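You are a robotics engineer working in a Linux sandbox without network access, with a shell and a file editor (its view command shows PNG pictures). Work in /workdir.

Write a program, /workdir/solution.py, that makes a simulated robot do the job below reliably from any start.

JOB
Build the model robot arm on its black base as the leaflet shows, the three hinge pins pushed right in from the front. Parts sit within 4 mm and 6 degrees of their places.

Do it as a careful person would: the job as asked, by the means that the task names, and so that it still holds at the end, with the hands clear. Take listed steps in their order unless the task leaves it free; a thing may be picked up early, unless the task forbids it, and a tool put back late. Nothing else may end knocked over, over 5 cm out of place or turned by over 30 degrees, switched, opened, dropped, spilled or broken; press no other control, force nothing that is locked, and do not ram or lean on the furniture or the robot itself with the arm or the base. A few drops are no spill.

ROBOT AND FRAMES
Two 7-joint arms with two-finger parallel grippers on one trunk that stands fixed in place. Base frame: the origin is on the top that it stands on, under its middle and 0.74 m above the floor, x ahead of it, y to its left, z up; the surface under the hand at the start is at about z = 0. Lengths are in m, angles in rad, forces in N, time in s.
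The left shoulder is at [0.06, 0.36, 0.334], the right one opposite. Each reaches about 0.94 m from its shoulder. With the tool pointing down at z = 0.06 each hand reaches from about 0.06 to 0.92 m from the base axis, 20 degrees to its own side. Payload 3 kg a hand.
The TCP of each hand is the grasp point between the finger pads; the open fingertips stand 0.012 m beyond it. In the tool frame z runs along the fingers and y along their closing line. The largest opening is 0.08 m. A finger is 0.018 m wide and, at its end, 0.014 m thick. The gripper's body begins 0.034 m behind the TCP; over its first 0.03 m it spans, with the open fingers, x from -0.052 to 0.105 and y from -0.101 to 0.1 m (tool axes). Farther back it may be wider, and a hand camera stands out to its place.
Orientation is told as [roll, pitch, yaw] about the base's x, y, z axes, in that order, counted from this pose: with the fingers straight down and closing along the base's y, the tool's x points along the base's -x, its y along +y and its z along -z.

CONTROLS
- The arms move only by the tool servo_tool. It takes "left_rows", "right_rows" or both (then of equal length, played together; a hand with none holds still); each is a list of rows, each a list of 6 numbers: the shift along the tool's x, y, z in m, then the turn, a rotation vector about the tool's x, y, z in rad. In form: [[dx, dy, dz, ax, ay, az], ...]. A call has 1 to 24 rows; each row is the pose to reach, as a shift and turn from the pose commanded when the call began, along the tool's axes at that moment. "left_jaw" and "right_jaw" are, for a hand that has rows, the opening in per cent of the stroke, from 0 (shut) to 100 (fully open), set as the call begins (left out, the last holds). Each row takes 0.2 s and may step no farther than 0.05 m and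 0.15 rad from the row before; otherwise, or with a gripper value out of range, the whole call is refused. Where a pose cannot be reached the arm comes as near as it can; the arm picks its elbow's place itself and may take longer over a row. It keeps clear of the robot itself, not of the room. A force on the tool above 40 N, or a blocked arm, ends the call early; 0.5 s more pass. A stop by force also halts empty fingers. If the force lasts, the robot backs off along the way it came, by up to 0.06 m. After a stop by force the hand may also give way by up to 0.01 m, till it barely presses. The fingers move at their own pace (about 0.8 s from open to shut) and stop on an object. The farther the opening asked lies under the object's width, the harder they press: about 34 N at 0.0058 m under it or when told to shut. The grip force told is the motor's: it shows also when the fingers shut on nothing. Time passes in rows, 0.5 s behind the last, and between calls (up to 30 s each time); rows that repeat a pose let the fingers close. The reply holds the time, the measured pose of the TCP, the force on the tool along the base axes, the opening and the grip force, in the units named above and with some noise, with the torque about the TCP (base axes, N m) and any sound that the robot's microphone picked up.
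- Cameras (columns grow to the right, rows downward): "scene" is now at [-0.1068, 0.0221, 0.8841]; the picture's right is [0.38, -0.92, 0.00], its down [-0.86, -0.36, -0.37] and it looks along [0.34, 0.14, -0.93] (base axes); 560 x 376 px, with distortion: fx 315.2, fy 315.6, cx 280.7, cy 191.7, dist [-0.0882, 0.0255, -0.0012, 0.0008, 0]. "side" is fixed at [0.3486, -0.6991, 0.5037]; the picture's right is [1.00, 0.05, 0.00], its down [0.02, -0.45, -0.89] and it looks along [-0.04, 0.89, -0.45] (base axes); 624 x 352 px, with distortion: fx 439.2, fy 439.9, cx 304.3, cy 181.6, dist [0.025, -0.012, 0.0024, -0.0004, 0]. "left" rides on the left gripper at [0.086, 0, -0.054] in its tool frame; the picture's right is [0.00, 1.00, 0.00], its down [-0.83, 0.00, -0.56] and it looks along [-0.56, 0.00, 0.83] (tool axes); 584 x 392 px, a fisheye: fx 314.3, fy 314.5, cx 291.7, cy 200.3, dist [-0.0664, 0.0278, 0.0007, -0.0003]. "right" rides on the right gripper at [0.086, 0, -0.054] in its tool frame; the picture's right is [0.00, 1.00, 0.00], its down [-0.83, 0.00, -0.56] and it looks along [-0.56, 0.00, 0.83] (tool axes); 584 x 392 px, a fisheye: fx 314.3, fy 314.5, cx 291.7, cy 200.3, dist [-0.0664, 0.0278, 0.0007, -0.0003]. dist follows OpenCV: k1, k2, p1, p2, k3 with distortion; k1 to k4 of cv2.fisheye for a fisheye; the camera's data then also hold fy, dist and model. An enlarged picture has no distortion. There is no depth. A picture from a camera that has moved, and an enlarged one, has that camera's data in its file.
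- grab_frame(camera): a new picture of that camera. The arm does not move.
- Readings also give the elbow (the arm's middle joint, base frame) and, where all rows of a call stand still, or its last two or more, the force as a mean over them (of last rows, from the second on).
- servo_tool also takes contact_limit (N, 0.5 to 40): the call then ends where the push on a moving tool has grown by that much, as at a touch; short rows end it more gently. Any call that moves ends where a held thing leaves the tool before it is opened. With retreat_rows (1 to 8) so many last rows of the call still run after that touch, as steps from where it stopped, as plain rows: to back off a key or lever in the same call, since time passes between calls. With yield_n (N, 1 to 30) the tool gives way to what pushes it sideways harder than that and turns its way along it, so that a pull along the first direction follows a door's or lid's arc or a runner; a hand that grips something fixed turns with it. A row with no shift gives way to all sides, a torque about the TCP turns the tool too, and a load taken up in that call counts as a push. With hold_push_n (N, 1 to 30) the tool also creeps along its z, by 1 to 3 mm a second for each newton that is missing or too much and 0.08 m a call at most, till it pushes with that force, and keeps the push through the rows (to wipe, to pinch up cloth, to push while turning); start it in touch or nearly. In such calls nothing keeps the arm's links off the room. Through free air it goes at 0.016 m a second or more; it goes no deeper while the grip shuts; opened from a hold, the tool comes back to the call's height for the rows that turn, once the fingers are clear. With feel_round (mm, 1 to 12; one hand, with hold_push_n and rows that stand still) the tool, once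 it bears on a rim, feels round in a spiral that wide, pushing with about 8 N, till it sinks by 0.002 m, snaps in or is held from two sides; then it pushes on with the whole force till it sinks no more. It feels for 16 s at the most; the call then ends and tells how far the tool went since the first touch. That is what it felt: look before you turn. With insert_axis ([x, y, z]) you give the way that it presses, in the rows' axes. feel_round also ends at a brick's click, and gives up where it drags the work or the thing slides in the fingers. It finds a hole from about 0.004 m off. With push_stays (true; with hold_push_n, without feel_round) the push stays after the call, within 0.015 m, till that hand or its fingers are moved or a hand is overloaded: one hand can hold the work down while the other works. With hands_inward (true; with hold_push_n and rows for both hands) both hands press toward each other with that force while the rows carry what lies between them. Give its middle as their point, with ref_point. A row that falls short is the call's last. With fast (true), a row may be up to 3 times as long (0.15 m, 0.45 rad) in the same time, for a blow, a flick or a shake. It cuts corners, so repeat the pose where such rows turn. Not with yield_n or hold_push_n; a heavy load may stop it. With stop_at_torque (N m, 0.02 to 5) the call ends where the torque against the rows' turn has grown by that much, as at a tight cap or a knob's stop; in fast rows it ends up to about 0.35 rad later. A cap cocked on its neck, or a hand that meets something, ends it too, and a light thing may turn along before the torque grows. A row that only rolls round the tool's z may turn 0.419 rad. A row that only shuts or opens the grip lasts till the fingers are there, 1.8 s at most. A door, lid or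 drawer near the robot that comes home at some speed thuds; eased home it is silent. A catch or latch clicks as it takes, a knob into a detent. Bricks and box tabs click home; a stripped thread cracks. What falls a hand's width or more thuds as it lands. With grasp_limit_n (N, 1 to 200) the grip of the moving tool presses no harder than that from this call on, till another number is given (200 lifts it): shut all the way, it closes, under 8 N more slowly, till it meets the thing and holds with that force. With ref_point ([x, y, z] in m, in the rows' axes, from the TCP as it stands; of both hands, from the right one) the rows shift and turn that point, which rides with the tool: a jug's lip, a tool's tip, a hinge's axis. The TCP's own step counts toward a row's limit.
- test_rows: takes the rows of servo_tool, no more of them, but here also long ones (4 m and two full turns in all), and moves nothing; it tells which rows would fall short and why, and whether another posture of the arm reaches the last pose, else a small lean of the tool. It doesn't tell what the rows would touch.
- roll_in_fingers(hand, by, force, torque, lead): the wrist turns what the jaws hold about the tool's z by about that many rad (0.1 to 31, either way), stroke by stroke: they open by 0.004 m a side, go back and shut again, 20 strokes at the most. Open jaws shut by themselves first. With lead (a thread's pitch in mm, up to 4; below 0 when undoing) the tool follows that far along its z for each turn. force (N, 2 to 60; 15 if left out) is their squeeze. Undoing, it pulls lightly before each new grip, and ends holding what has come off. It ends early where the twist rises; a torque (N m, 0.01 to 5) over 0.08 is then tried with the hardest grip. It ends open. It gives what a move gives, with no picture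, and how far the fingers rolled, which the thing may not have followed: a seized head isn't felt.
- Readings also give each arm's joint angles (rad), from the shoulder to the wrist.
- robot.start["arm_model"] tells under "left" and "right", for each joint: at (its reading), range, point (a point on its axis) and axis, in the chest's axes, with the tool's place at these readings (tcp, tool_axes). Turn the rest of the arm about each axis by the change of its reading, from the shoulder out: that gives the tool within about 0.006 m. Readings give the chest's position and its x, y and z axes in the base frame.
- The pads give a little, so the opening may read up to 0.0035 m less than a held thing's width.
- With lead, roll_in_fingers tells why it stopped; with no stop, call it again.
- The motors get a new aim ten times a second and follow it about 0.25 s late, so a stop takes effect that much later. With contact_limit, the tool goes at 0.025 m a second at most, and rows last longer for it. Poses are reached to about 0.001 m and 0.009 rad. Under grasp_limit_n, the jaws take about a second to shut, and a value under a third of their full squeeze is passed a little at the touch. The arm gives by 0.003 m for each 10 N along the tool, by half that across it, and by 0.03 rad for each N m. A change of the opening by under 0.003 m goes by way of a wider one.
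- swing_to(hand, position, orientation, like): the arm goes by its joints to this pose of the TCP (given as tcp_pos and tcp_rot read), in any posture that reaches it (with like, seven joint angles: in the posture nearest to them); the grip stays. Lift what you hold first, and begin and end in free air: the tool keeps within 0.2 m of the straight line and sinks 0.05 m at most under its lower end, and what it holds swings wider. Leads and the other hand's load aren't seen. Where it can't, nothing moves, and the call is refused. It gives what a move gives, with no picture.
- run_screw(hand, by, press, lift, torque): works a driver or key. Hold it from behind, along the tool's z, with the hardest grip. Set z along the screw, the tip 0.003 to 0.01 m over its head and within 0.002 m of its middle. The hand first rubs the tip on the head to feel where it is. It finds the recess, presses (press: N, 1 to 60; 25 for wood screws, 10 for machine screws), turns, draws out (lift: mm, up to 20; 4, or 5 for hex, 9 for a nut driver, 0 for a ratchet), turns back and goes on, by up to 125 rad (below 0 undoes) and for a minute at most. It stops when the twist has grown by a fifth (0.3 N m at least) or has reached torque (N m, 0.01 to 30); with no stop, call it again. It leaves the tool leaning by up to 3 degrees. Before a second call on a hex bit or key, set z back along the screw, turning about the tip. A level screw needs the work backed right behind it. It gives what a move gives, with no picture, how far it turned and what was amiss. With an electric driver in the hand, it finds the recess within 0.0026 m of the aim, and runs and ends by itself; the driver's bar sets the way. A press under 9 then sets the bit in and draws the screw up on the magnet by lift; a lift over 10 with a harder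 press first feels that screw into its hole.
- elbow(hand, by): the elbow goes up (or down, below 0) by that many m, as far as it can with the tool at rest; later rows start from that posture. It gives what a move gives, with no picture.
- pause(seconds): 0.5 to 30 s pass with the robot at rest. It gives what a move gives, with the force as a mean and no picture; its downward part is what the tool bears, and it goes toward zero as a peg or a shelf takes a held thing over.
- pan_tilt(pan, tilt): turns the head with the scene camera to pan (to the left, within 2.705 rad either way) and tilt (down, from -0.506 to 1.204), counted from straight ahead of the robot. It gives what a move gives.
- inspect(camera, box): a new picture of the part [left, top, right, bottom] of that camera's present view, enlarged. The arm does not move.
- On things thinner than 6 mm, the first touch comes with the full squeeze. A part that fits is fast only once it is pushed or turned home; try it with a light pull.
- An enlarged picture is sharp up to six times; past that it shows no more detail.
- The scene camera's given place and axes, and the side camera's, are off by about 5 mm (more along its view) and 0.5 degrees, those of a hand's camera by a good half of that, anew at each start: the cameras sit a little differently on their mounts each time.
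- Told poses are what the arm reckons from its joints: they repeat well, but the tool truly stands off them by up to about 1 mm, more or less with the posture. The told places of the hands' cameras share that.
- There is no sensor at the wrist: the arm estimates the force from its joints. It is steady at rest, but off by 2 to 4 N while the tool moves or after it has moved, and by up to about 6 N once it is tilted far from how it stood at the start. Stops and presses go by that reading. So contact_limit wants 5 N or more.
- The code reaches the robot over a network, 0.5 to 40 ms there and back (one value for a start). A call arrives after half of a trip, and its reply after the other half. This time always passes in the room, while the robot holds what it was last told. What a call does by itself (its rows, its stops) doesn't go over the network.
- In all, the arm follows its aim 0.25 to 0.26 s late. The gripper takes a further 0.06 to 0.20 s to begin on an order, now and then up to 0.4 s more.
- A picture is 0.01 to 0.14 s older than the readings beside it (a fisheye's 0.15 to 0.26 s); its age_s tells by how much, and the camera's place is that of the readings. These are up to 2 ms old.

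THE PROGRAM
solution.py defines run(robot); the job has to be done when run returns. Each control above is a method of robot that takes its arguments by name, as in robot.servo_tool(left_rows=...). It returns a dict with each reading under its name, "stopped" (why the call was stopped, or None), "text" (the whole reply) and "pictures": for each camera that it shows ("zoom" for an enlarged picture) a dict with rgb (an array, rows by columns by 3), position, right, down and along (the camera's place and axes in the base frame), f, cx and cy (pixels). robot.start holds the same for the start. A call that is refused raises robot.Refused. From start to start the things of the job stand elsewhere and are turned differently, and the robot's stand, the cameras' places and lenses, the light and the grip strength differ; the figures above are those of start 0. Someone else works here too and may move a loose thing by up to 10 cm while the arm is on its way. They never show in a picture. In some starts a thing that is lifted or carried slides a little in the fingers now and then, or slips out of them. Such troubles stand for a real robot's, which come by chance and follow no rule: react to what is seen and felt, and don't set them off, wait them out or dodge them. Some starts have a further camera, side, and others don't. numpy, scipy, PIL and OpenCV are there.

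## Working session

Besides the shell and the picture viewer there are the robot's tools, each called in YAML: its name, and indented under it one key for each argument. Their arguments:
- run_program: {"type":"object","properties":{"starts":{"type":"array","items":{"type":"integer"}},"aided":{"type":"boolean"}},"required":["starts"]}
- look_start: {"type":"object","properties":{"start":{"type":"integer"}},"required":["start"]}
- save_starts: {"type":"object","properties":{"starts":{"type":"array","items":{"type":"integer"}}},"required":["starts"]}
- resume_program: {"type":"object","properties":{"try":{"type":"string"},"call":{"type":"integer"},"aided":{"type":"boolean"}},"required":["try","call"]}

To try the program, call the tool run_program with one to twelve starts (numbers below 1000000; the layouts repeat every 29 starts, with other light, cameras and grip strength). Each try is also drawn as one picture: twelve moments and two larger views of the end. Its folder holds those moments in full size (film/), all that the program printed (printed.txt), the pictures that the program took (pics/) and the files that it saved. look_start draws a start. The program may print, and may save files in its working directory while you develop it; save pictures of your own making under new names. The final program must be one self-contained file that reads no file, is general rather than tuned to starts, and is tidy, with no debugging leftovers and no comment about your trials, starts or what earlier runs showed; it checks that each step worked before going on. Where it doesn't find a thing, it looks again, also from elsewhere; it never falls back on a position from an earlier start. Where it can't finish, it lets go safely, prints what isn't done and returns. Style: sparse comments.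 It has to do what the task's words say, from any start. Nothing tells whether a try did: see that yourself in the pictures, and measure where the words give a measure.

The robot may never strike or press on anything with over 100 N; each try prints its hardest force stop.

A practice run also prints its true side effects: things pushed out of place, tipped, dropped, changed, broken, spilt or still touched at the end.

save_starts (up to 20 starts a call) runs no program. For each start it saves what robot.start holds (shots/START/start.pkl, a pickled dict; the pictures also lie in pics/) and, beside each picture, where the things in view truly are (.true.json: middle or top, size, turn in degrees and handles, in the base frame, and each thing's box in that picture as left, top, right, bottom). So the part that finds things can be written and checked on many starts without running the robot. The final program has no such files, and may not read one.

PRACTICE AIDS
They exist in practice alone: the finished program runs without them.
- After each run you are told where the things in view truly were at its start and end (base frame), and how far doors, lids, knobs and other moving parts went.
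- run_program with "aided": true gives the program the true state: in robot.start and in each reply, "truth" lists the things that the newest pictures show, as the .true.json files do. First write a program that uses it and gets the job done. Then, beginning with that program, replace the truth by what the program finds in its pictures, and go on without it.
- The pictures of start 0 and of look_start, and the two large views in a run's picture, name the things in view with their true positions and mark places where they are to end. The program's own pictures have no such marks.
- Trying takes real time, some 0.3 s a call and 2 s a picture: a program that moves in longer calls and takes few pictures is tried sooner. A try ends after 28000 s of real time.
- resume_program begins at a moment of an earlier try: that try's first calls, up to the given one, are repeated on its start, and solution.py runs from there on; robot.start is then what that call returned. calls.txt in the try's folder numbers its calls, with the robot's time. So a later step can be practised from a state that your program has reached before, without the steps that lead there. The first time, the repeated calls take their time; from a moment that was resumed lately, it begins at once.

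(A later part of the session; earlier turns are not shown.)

```bash
cd /workdir; ls; ls runs; cat runs/010_start11/log.txt; wc -l src/*.py dev/*.py
```

```text
build.py
dev
kin0.py
kin1.py
lib0.py
mont.py
pics
runs
shots
shots7.pkl
solution.py
src
start0
truth.py
003_start0
004_start0
005_start0
006_start0
007_start24
007_start4
008_start0
009_start17
009_start22
010_start11
    0 swing left t 2.100 dq [-0.04  0.    0.04 -0.   -0.01 -0.    0.  ] err [ 0.27 -0.44 -0.07 -0.5  -0.86 -5.4 ] 
    0 calib left 0.953 270 [ 1.38  2.03  1.86  2.56 -7.06 -3.28]
    0   kept 0 calib
    0 swing left t 5.200 dq [ 0.05 -0.   -0.04 -0.   -0.   -0.    0.  ] err [-0.34 -0.27 -0.37  2.6  -1.5  -1.6 ] 
    0 calib left 0.992 278 [ 3.39 -0.45  1.61 -4.43 -6.11 -3.85]
    0   kept 1 calib
    0 swing left t 9.900 dq [-0.02 -0.    0.02 -0.    0.01 -0.   -0.  ] err [ 0.25  0.11  0.06 -0.87  0.5   2.8 ] 
    1 calib left 0.937 336 [-0.65  0.32  0.66 12.99  0.24 -0.29]
    1   kept 2 calib
    1 swing left t 17.600 dq [-0.03  0.    0.03  0.   -0.01 -0.    0.01] err [-0.36 -0.01 -0.18  0.    0.    3.21] 
    1 calib left 0.954 341 [ 1.66 -2.87  0.2   3.99  4.53 -2.77]
    1   kept 3 calib
    1 swing left t 23.300 dq [ 0.04  0.   -0.04 -0.    0.   -0.   -0.01] err [ 0.34  0.37  0.31  2.5  -2.58 -2.25] 
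    1 swing right t 24.700 dq [-0.05  0.    0.05 -0.   -0.01  0.    0.  ] err [ 0.2   0.08 -0.2  -2.16 -1.1   4.57] 
    1 swing right t 26.800 dq [-0.03  0.    0.02 -0.   -0.01  0.    0.  ] err [ 0.86 -0.6  -0.24 -2.39  2.7   1.8 ] 
    1 calib right 0.935 327 [ 0.97 -2.63  5.14  1.39 -6.9  -4.54]
    1   kept 4 calib
    1 swing right t 31.300 dq [-0.09  0.    0.09 -0.   -0.03  0.    0.02] err [-0.6   0.26  0.07  3.48  5.28  0.4 ] 
    1 calib right 0.973 358 [ 5.25 -0.26  6.    4.88  0.75 -5.05]
    1   kept 5 calib
    1 swing right t 37.100 dq [ 0. -0. -0.  0. -0. -0.  0.] err [ 0.   -0.16  0.06  3.33 -2.96  1.4 ] 
    1 calib right 0.953 379 [-3.17  0.13  6.3  -2.82 -3.5  -6.09]
    1   kept 6 calib
    1 swing right t 40.600 dq [ 0.03 -0.01 -0.02 -0.02  0.07  0.01 -0.06] err [ 0.6  -0.13  0.53  1.89  3.12 -6.48] 
    1 calib right 0.949 278 [ 0.39  0.81  7.02  4.35 -2.27 -3.75]
    1   kept 7 calib
    1 calibrated [ 1.1   0.02  0.13  1.1  -0.79 -8.53] [[-0.78  1.66  1.32  5.71 -6.6   4.12] [ 0.56  0.54  6.76  1.07  1.25  4.65]] sd [0.15 0.15 0.38 0.65 0.68 2.9  0.43 0.4  0.4  1.46 1.84 2.65 0.4  0.38 0.41 1.38 1.73 2.79]
    1 STEP dial ring right 1.191 [-0.17  0.01 -0.98] [-0.17 -0.02 -0.98]
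    2 vantage 1.739
    2 swing left t 45.300 dq [ 0.04 -0.01 -0.04  0.    0.01 -0.   -0.01] err [-0.43 -0.51 -0.35 -0.6  -1.41 -1.17] 
    2 swing left t 46.700 dq [ 0.02 -0.01 -0.02  0.    0.01 -0.   -0.02] err [ 0.1  -0.33 -0.45 -5.22 -3.11 -3.07] 
    2 play right 1 {'right_jaw': 96.25000000000001} err [-0.2  0.3  0.1  0.   0.   0. ] F [0.56 0.02 0.65] w 0.077 
    2 swing right t 51.600 dq [-0.01  0.    0.01  0.   -0.02 -0.01  0.01] err [ 0.28  0.21 -0.14  1.73 -2.98  2.27] 
    2 swing right t 53.900 dq [ 0.02 -0.   -0.02 -0.    0.02  0.   -0.01] err [ 0.2   0.15 -0.51 -0.81  2.53  0.4 ] 
    2 pick look 0.977 376 [0.53 0.07 0.6  0.01 1.29 0.87]
    2   kept 8 pick
    2 play right 5 {} err [ 0.16 -0.42  0.12 -0.82  1.24 -2.47] F [0.1 0.6 0.7] w 0.077 
    2 play right 10 {'contact_limit': 12} err [-0.36  0.77  0.35 -1.81  1.3   6.71] F [-1.1  0.7  1.2] w 0.077 
    2 play right 2 {} err [ 0.54 -0.13  0.36 -0.47 -7.81 -2.64] F [-0.7  1.  -0.7] w 0.077 
    2 play right 2 {} err [-0.26 -0.32 -0.45  7.1   1.68 -3.88] F [-0.5  1.8  1.1] w 0.077 
    2 play right 2 {} err [-0.35 -0.33 -0.55 -1.88  0.3   4.7 ] F [-0.1  0.6  1. ] w 0.077 
    2 play right 2 {} err [ 0.75 -0.13  0.35 -1.88  0.31 -2.3 ] F [-1.4  0.4  0. ] w 0.077 
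    2 play right 1 {'right_jaw': 0.0} err [ 0.  1. -0.  0.  0.  0.] F [-1.97  0.97  0.72] w 0.058 
    2 play right 9 {} err [ -0.46  -0.38 -13.55  -3.84   0.45  -1.94] F [-0.4  0.8  0.2] w 0.058 
  266 src/a_geom.py
  133 src/b_parts.py
  184 src/c_vision.py
  165 src/d_body.py
  378 src/e_plan.py
  119 src/f_hand.py
  139 src/h_bench.py
  139 src/j_job.py
   20 dev/base.py
   46 dev/bundle.py
   56 dev/dims.py
   31 dev/feas.py
   29 dev/hooks.py
   30 dev/ov.py
   16 dev/why.py
 1751 total
```

```bash
cd /workdir; cat src/a_geom.py src/b_parts.py
```

```text
"""Builds the model robot arm of the leaflet: find a part, plan a grip, measure it in the hand, fit it, check it."""
import copy
import functools
import itertools

import cv2
import numpy as np
from scipy.linalg import block_diag
from scipy.spatial import ConvexHull
from scipy.spatial.transform import Rotation

MM = 1e-3
DEG = np.pi / 180
EX, EY, EZ = np.eye(3)


# ---------------------------------------------------------------- geometry

def _plane_turn(angle, i, j):
    angle = np.asarray(angle, float)
    R = np.zeros(angle.shape + (3, 3))
    R[..., 3 - i - j, 3 - i - j] = 1
    R[..., i, i] = R[..., j, j] = np.cos(angle)
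    R[..., j, i] = np.sin(angle)
    R[..., i, j] = -np.sin(angle)
    return R


def rx(angle):
    return _plane_turn(angle, 1, 2)


def ry(angle):
    return _plane_turn(angle, 2, 0)


def rz(angle):
    return _plane_turn(angle, 0, 1)


def unit(v):
    return v / (np.linalg.norm(v, axis=-1, keepdims=True) + 1e-12)


def dot(a, b):
    return np.einsum("...i,...i->...", a, b)


def turn(rotvec):
    return cv2.Rodrigues(np.array(rotvec, float))[0]


def rotvec(R):
    sine = (R[..., [2, 0, 1], [1, 2, 0]] - R[..., [1, 2, 0], [2, 0, 1]]) / 2
    size = np.sqrt(dot(sine, sine)) + 1e-15
    angle = np.arctan2(size, (np.einsum("...ii", R) - 1) / 2)
    return Rotation.from_matrix(R).as_rotvec() if angle.max() > 3 else sine * (angle / size)[..., None]


def swing_between(a, b):
    axis = np.cross(a, b)
    if np.linalg.norm(axis) < 1e-9:
        axis = np.cross(a, np.eye(3)[np.argmin(abs(a))])
    return turn(unit(axis) * np.arccos(np.clip(a @ b, -1, 1)))


def pose(R=None, p=(0, 0, 0)):
    T = np.eye(4)
    if R is not None:
        T[:3, :3] = R
    T[:3, 3] = p
    return T


def inv(T):
    return pose(T[:3, :3].T, -T[:3, :3].T @ T[:3, 3])


def apply(T, points):
    return points @ T[:3, :3].T + T[:3, 3]


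def shifted(T, v):
    return pose(T[:3, :3], T[:3, 3] + v)


def twisted(T, twist, about):
    R = turn(twist[3:])
    return pose(R @ T[:3, :3], about + R @ (T[:3, 3] - about) + twist[:3])


def twist_to(A, B, about):
    """The twist about a point that takes pose A to pose B."""
    D = B @ inv(A)
    return np.r_[apply(D, about) - about, rotvec(D[:3, :3])]


def blend(A, B, t):
    R = A[:3, :3] @ turn(t * rotvec(A[:3, :3].T @ B[:3, :3]))
    return pose(R, A[:3, 3] + t * (B[:3, 3] - A[:3, 3]))


def gap(A, B):
    return np.linalg.norm(A[:3, 3] - B[:3, 3]), np.linalg.norm(rotvec(A[:3, :3].T @ B[:3, :3]))


def heading(T):
    return np.arctan2(T[1, 0], T[0, 0])


# ---------------------------------------------------------------- shapes (given in mm)

class Solid:
    """A convex piece of a part."""

    def __init__(self, corners, colour=None, bevel=0.0, rounding=0.0):
        self.colour, self.bevel, self.rounding = colour, bevel * MM, rounding * MM
        self.hull = ConvexHull(np.asarray(corners, float) * MM)
        self.corners = self.hull.points[self.hull.vertices]
        self.planes = self.hull.equations[np.unique(self.hull.equations.round(6), axis=0, return_index=True)[1]]
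        self.middle = (self.corners.min(0) + self.corners.max(0)) / 2
        self.half = self.corners.max(0) - self.middle
        self.radius = np.linalg.norm(self.corners - self.middle, axis=1).max()

    def edges(self):
        hull = self.hull
        for i, (corners, others) in enumerate(zip(hull.simplices, hull.neighbors)):
            for k, j in enumerate(others):
                n1, n2 = hull.equations[i, :3], hull.equations[j, :3]
                if j > i and n1 @ n2 < 1 - 1e-6:
                    a, b = hull.points[np.delete(corners, k)]
                    yield a, b, n1, n2

    def hides(self, points, eye):
        ray = eye - points
        along = np.clip(dot(self.middle - points, ray) / dot(ray, ray), 0, 1)
        near = np.linalg.norm(points + along[:, None] * ray - self.middle, axis=1) < self.radius + MM
        out = points[near] @ self.planes[:, :3].T + self.planes[:, 3] - 0.08 * MM
        rate = ray[near] @ self.planes[:, :3].T
        t = -out / np.where(abs(rate) < 1e-12, 1e-12, rate)
        hidden = np.zeros(len(points), bool)
        hidden[near] = np.where(rate < 0, t, 0).max(1, initial=0) < np.where(rate >= 0, t, 1).min(1, initial=1)
        return hidden

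    def distance(self, points):
        return (points @ self.planes[:, :3].T + self.planes[:, 3]).max(-1)

    def skin(self, spacing):
        """Points spread evenly over the surface, corners first."""
        points = [self.corners]
        for a, b, _, _ in self.edges():
            points.append(np.linspace(a, b, int(np.linalg.norm(b - a) / spacing * 3) + 2))
        for a, b, c in self.hull.points[self.hull.simplices]:
            n = int(max(np.linalg.norm(b - a), np.linalg.norm(c - a)) / spacing * 2) + 2
            u, v = np.triu_indices(n)
            points.append(a + np.outer(u, b - a) / (n - 1) + np.outer(n - 1 - v, c - a) / (n - 1))
        points = np.vstack(points)
        return points[np.unique(np.floor(points / spacing + 0.37), axis=0, return_index=True)[1]]


def box(x, y, z, colour=None, bevel=0.0):
    x, y, z = (v if isinstance(v, tuple) else (-v, v) for v in (x, y, z))
    return Solid(list(itertools.product(x, y, z)), colour, bevel)


def circle(radius, sides=40):
    a = (np.arange(sides) + 0.5) * 2 * np.pi / sides
    return radius * (1 + (np.pi / sides) ** 2 / 3) * np.c_[np.cos(a), np.sin(a)]


def rectangle(u, v, cut=0.0):
    (u0, u1), (v0, v1) = (w if isinstance(w, tuple) else (-w, w) for w in (u, v))
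    if not cut:
        return np.array([(u0, v0), (u1, v0), (u1, v1), (u0, v1)], float)
    return np.array([(u0 + cut, v0), (u1 - cut, v0), (u1, v0 + cut), (u1, v1 - cut),
                     (u1 - cut, v1), (u0 + cut, v1), (u0, v1 - cut), (u0, v0 + cut)], float)


def lift(outline, axis, level):
    return np.insert(np.asarray(outline, float), axis, level, axis=1)


def prism(outline, axis, levels, colour=None, bevel=0.0):
    return Solid(np.vstack([lift(outline, axis, level) for level in levels]), colour, bevel)


def lathe(profile, colour=None, bevel=0.0, at=(0, 0)):
    corners = np.vstack([lift(circle(r) + at, 2, z) for r, z in profile])
    return Solid(corners, colour, bevel, max(r for r, _ in profile))


def mouth(outline, axis, level, side, hosts=(0,), steep=0.2):
    """The rim of a hole in the face of the host solids that looks along one axis."""
    return lift(outline, axis, level) * MM, side * np.eye(3)[axis], hosts, steep


class Hider:
    """Convex solids that block the view."""

    def __init__(self, solids):
        self.solids = solids
        corners = np.vstack([s.corners for s in solids])
        self.corners = corners[ConvexHull(corners).vertices]
        self.middle = (corners.min(0) + corners.max(0)) / 2
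        self.radius = np.linalg.norm(corners - self.middle, axis=1).max()

    def hides(self, points, eye):
        return np.any([s.hides(points, eye) for s in self.solids], axis=0)


class Shape(Hider):
    """Convex solids and hole rims, with points sampled along all their edges."""

    def __init__(self, solids, mouths=(), spacing=1.0 * MM):
        super().__init__(solids)
        self.mouths = mouths
        rows = []

        def add(a, b, n1, n2, bevel, hosts, steep, rim):
            length = np.linalg.norm(b - a)
            trim = bevel if length > 6 * MM else 0
            n = max(1, round((length - 2 * trim) / spacing))
            along = (b - a) / length
            points = a + along * (trim + (np.arange(n)[:, None] + 0.5) / n * (length - 2 * trim))
            rest = np.r_[along, n1, n2, bevel, sum(1 << h for h in hosts), steep, rim, length / n]
            rows.append(np.c_[points, np.tile(rest, (n, 1))])

        for k, solid in enumerate(solids):
            for edge in solid.edges():
                add(*edge, solid.bevel, (k,), 0.12, -1)
        for k, (outline, normal, hosts, steep) in enumerate(mouths):
            for a, b in zip(outline, np.roll(outline, 1, axis=0)):
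                add(a, b, normal, normal, 0.0, hosts, steep, k)
        rows = np.vstack(rows)
        hosts = rows[:, 13].astype(int)
        for k, solid in enumerate(solids):
            keep = (solid.distance(rows[:, :3]) > 0.08 * MM) | (hosts >> k & 1 > 0)
            rows, hosts = rows[keep], hosts[keep]
        self.points, self.tangent, self.n1, self.n2 = (rows[:, i:i + 3].copy() for i in (0, 3, 6, 9))
        self.bevel, self.steep, self.length = rows[:, 12], rows[:, 14], rows[:, 16]
        self.hosts, self.rim = hosts, rows[:, 15].astype(int)
        self.bend = dot(self.n1, self.n2)
        self.luck = (np.arange(len(rows)) * 0.6180339887) % 1

    def distance(self, points):
        return np.min([s.distance(points) for s in self.solids], axis=0)

    def outline(self, eye, spacing):
        """Edge points seen from eye: place, tangent, outward normal (zero on inner edges) and rim number."""
        i = np.flatnonzero(self.luck * spacing < self.length)
        view = unit(eye - self.points[i])
        f1, f2 = dot(view, self.n1[i]), dot(view, self.n2[i])
        contour = f1 * f2 < 0
        inner = (np.minimum(f1, f2) > self.steep[i]) & ((self.bend[i] < 0.85) | (self.rim[i] >= 0))
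        keep = contour | inner
        i, view, contour = i[keep], view[keep], contour[keep]
        mean = self.n1[i] + self.n2[i]
        across = unit(np.cross(self.tangent[i], view))
        across *= np.sign(dot(across, mean))[:, None]
        normal = np.where(contour[:, None], across, unit(mean))
        points = self.points[i] + self.bevel[i, None] * (normal - mean / (1 + self.bend[i, None]))
        seen = np.ones(len(i), bool)
        for k, solid in enumerate(self.solids):
            test = seen & (self.hosts[i] >> k & 1 == 0)
            seen[test] = ~solid.hides(self.points[i[test]], eye)
        return points[seen], self.tangent[i[seen]], (normal * contour[:, None])[seen], self.rim[i[seen]]


# ---------------------------------------------------------------- the kit and the leaflet

def at(x=0.0, y=0.0, z=0.0, R=None):
    return pose(R, np.array([x, y, z]) * MM)


def spins(n):
    return [pose(rz(2 * np.pi * k / n)) for k in range(n)]


class Pinch:
    """A place on a part for the pads: middle (mm), closing axis, width (mm) and how unwelcome it is."""

    def __init__(self, middle, axis, width, cost=0.0):
        self.middle, self.axis, self.width, self.cost = np.array(middle) * MM, axis, width * MM, cost


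class Kind:
    """A sort of part; turns are the ways it can be turned and still be the same."""

    def __init__(self, name, shape, turns=None, pinches=(), count=1):
        self.name, self.shape, self.pinches, self.count = name, shape, pinches, count
        self.round = turns is None
        self.turns = np.array(spins(24) if self.round else turns)

    def nearest(self, T, wanted):
        """The pose that is the same as T for this part and nearest to the wanted one."""
        if self.round:
            return pose(swing_between(wanted[:3, 2], T[:3, 2]) @ wanted[:3, :3], T[:3, 3])
        return max(T @ self.turns, key=lambda S: np.trace(S[:3, :3].T @ wanted[:3, :3]))


def cross_hole(x, z, half, hosts=(0,)):
    return [mouth(circle(4.45) + (x, z), 1, side * half, side, hosts) for side in (-1, 1)]


HALF_TURN_X, HALF_TURN_Y, HALF_TURN_Z = (pose(R(np.pi)) for R in (rx, ry, rz))

BASE = Kind("base", Shape(
    [box((-72, 60), 50, (0, 18), "black", 0.6), lathe([(33, 17), (33, 36)], "black", 0.6),
     box(12, 12, (35, 64), "grey", 1.0)],
    [mouth(circle(6.6) + (-52.5, 0), 2, 18, 1)]), spins(1), [Pinch((0, 0, 52), EY, 24), Pinch((0, 0, 52), EX, 24)])

RING = Kind("dial ring", Shape(
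    [lathe([(29.5, 0), (29.5, 10)], "yellow", 0.6)],
    [mouth(rectangle(12.5, 12.5), 2, 10, 1), mouth(rectangle(12.5, 12.5), 2, 0, -1)]), spins(4),
    [Pinch((0, 0, z), rz(a * DEG) @ EY, 59, cost + 0.1 * (a > 0))
     for z, cost in ((11, 0.0), (13.5, 0.5)) for a in range(0, 90, 15)])

TURRET = Kind("turret", Shape(
    [lathe([(31, 0), (31, 25.7)], "grey", 0.8), box(23, 20, (25, 64), "grey", 0.6)]
    + [prism([(-23, 25), (23, 25), (23, 64), (17, 70), (-17, 70), (-23, 64)], 1, (s * 10.4, s * 20), "grey", 0.6)
       for s in (-1, 1)],
    cross_hole(0, 50.3, 20, (1, 2, 3))
    + [mouth(rectangle(18.5, 10.6), 2, 64, 1, (1,)), mouth(rectangle(12.5, 12.5), 2, 0, -1)]), spins(2),
    [Pinch((0, 0, 54), EY, 40), Pinch((0, 0, 42), EY, 40, 0.2), Pinch((0, 0, 52), EX, 46, 0.1),
     Pinch((0, 0, 42), EX, 46, 0.3)])

LOWER_ARM = Kind("lower arm", Shape(
    [prism(rectangle(18, 55, 2), 1, (-10, 10), "teal", 1.0)], cross_hole(0, 31, 10) + cross_hole(0, -31, 10)),
    [np.eye(4), HALF_TURN_X, HALF_TURN_Y, HALF_TURN_Z],
    [Pinch((0, y, z), EX, 36, cost) for z, cost in ((40, 0.0), (28, 0.1), (16, 0.3)) for y in (-4, 4)]
    + [Pinch((0, 0, 42), EY, 20, 0.2), Pinch((0, 0, 20), EY, 20, 0.4)])

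ELBOW = Kind("elbow housing", Shape(
    [prism([(-24, 5), (-19, 0), (19, 0), (24, 5), (24, 78), (-24, 78)], 1, (-20, 20), "grey", 0.6),
     lathe([(16, 77), (16, 90)], "grey", 0.8),
     prism([(-23, -16), (-23, 16), (-66, 16), (-70, 12), (-70, -12), (-66, -16)], 2, (42, 56), "grey", 0.8)],
    cross_hole(0, 18.2, 20) + [mouth(circle(6.7), 2, 90, 1, (1,)), mouth(circle(6.7) + (-53, 0), 2, 56, 1, (2,)),
                               mouth(rectangle(10.5, (48.5, 71.5)), 0, 24, 1), mouth(rectangle(18.5, 10.5), 2, 0, -1)]),
    spins(1),
    [Pinch((0, 0, 65), EY, 40), Pinch((0, 0, 52), EY, 40, 0.2), Pinch((0, 0, 36), EY, 40, 0.4),
     Pinch((0, -6, 27), EX, 48, 0.8), Pinch((0, 6, 27), EX, 48, 0.8)])

FOREARM = Kind("forearm", Shape(
    [box((-23.2, 20.8), 16, 16, "teal", 3.5), box(53, 10, 11, "teal", 1.0)], cross_hole(36.7, 0, 10, (1,))),
    [np.eye(4), HALF_TURN_X],
    [Pinch((x, 0, 0), EY, 32, cost) for x, cost in ((8, 0.0), (0, 0.1))]
    + [Pinch((42, 0, 0), EY, 20, 0.5), Pinch((8, 0, 0), EZ, 32, 0.5)])

WRIST = Kind("wrist housing", Shape(
    [prism(np.r_[circle(20) + (52, 0), [(0, 20), (0, -20)]], 2, (-18, 18), "grey", 0.6)],
    cross_hole(16, 0, 20) + [mouth(circle(10.5) + (54, 0), 2, 18 * s, s) for s in (-1, 1)]
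    + [mouth(rectangle(10.5, 11.5), 0, 0, -1)]), [np.eye(4), HALF_TURN_X],
    [Pinch((38, 0, 0), EY, 40), Pinch((28, 0, 0), EY, 40, 0.1), Pinch((32, 0, 0), EZ, 36, 0.5)])

MOTOR = Kind("axis motor", Shape(
    [lathe([(14, 16.5), (14, 38.2), (12.2, 40)], "black"), lathe([(14, 10.3), (14, 16.5)], "metal", 0.4),
     lathe([(4, 0), (6, 3), (6, 11)], "metal")]),
    pinches=[Pinch((0, 0, 27), EY, 28), Pinch((0, 0, 34), EY, 28, 0.2)], count=3)

FLANGE = Kind("tool flange", Shape(
    [lathe([(15, 24.5), (15, 35.2), (14.2, 36)], "metal"), lathe([(8.5, 0), (10, 1.5), (10, 25)], "metal")],
    [mouth(circle(7.5), 2, 36, 1)]),
    pinches=[Pinch((0, 0, 35), EY, 30), Pinch((0, 0, 38.5), EY, 30, 0.2), Pinch((0, 0, 30), EY, 30, 0.5)])

PIN = Kind("hinge pin", Shape(
    [lathe([(9, 43), (9, 54.8), (7.8, 56)], "blue"), lathe([(1.3, 0), (4, 6), (4, 44)], "metal")]),
    pinches=[Pinch((0, 0, 54), EY, 18), Pinch((0, 0, 57), EY, 18, 0.3)], count=3)

STYLUS = Kind("stylus", Shape(
    [lathe([(7, 66), (7, 82), (5, 84)], "red"), lathe([(1.5, 0), (5, 10), (5, 67)], "red")]),
    pinches=[Pinch((0, 0, 77), EY, 14), Pinch((0, 0, 80), EY, 14, 0.1)])

KIT = (BASE, RING, TURRET, LOWER_ARM, ELBOW, FOREARM, WRIST, MOTOR, FLANGE, PIN, STYLUS)


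class Step:
    """A part's place on its host, the way it goes in (host's axes) and how deep (mm)."""

    def __init__(self, title, kind, host, place, way, depth):
        self.title, self.kind, self.host, self.place, self.way, self.depth = title, kind, host, place, way, depth * MM


FROM_FRONT = rx(np.pi / 2)
LEAFLET = (
    Step("dial ring", RING, BASE, at(z=36), -EZ, 28),
    Step("turret", TURRET, BASE, at(z=46), -EZ, 18),
    Step("lower arm", LOWER_ARM, TURRET, at(z=81.3), -EZ, 44),
    Step("shoulder pin", PIN, TURRET, at(0, 23, 50.3, FROM_FRONT), EY, 43),
    Step("elbow housing", ELBOW, LOWER_ARM, at(z=12.8), -EZ, 42),
    Step("elbow pin", PIN, ELBOW, at(0, 23, 18.2, FROM_FRONT), EY, 43),
    Step("base motor", MOTOR, BASE, at(-52.5, 0, 7.7), -EZ, 10.3),
    Step("shelf motor", MOTOR, ELBOW, at(-53, 0, 45.7), -EZ, 10.3),
    Step("top motor", MOTOR, ELBOW, at(0, 0, 79.7), -EZ, 10.3),
    Step("forearm", FOREARM, ELBOW, at(47.2, 0, 60), -EX, 30),
    Step("wrist housing", WRIST, FOREARM, at(20.8), -EX, 32),
    Step("wrist pin", PIN, WRIST, at(16, 23, 0, FROM_FRONT), EY, 43),
    Step("tool flange", FLANGE, WRIST, at(54, 0, -6.5), -EZ, 24.5),
    Step("stylus", STYLUS, FLANGE, at(z=-30), -EZ, 66),
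)
```

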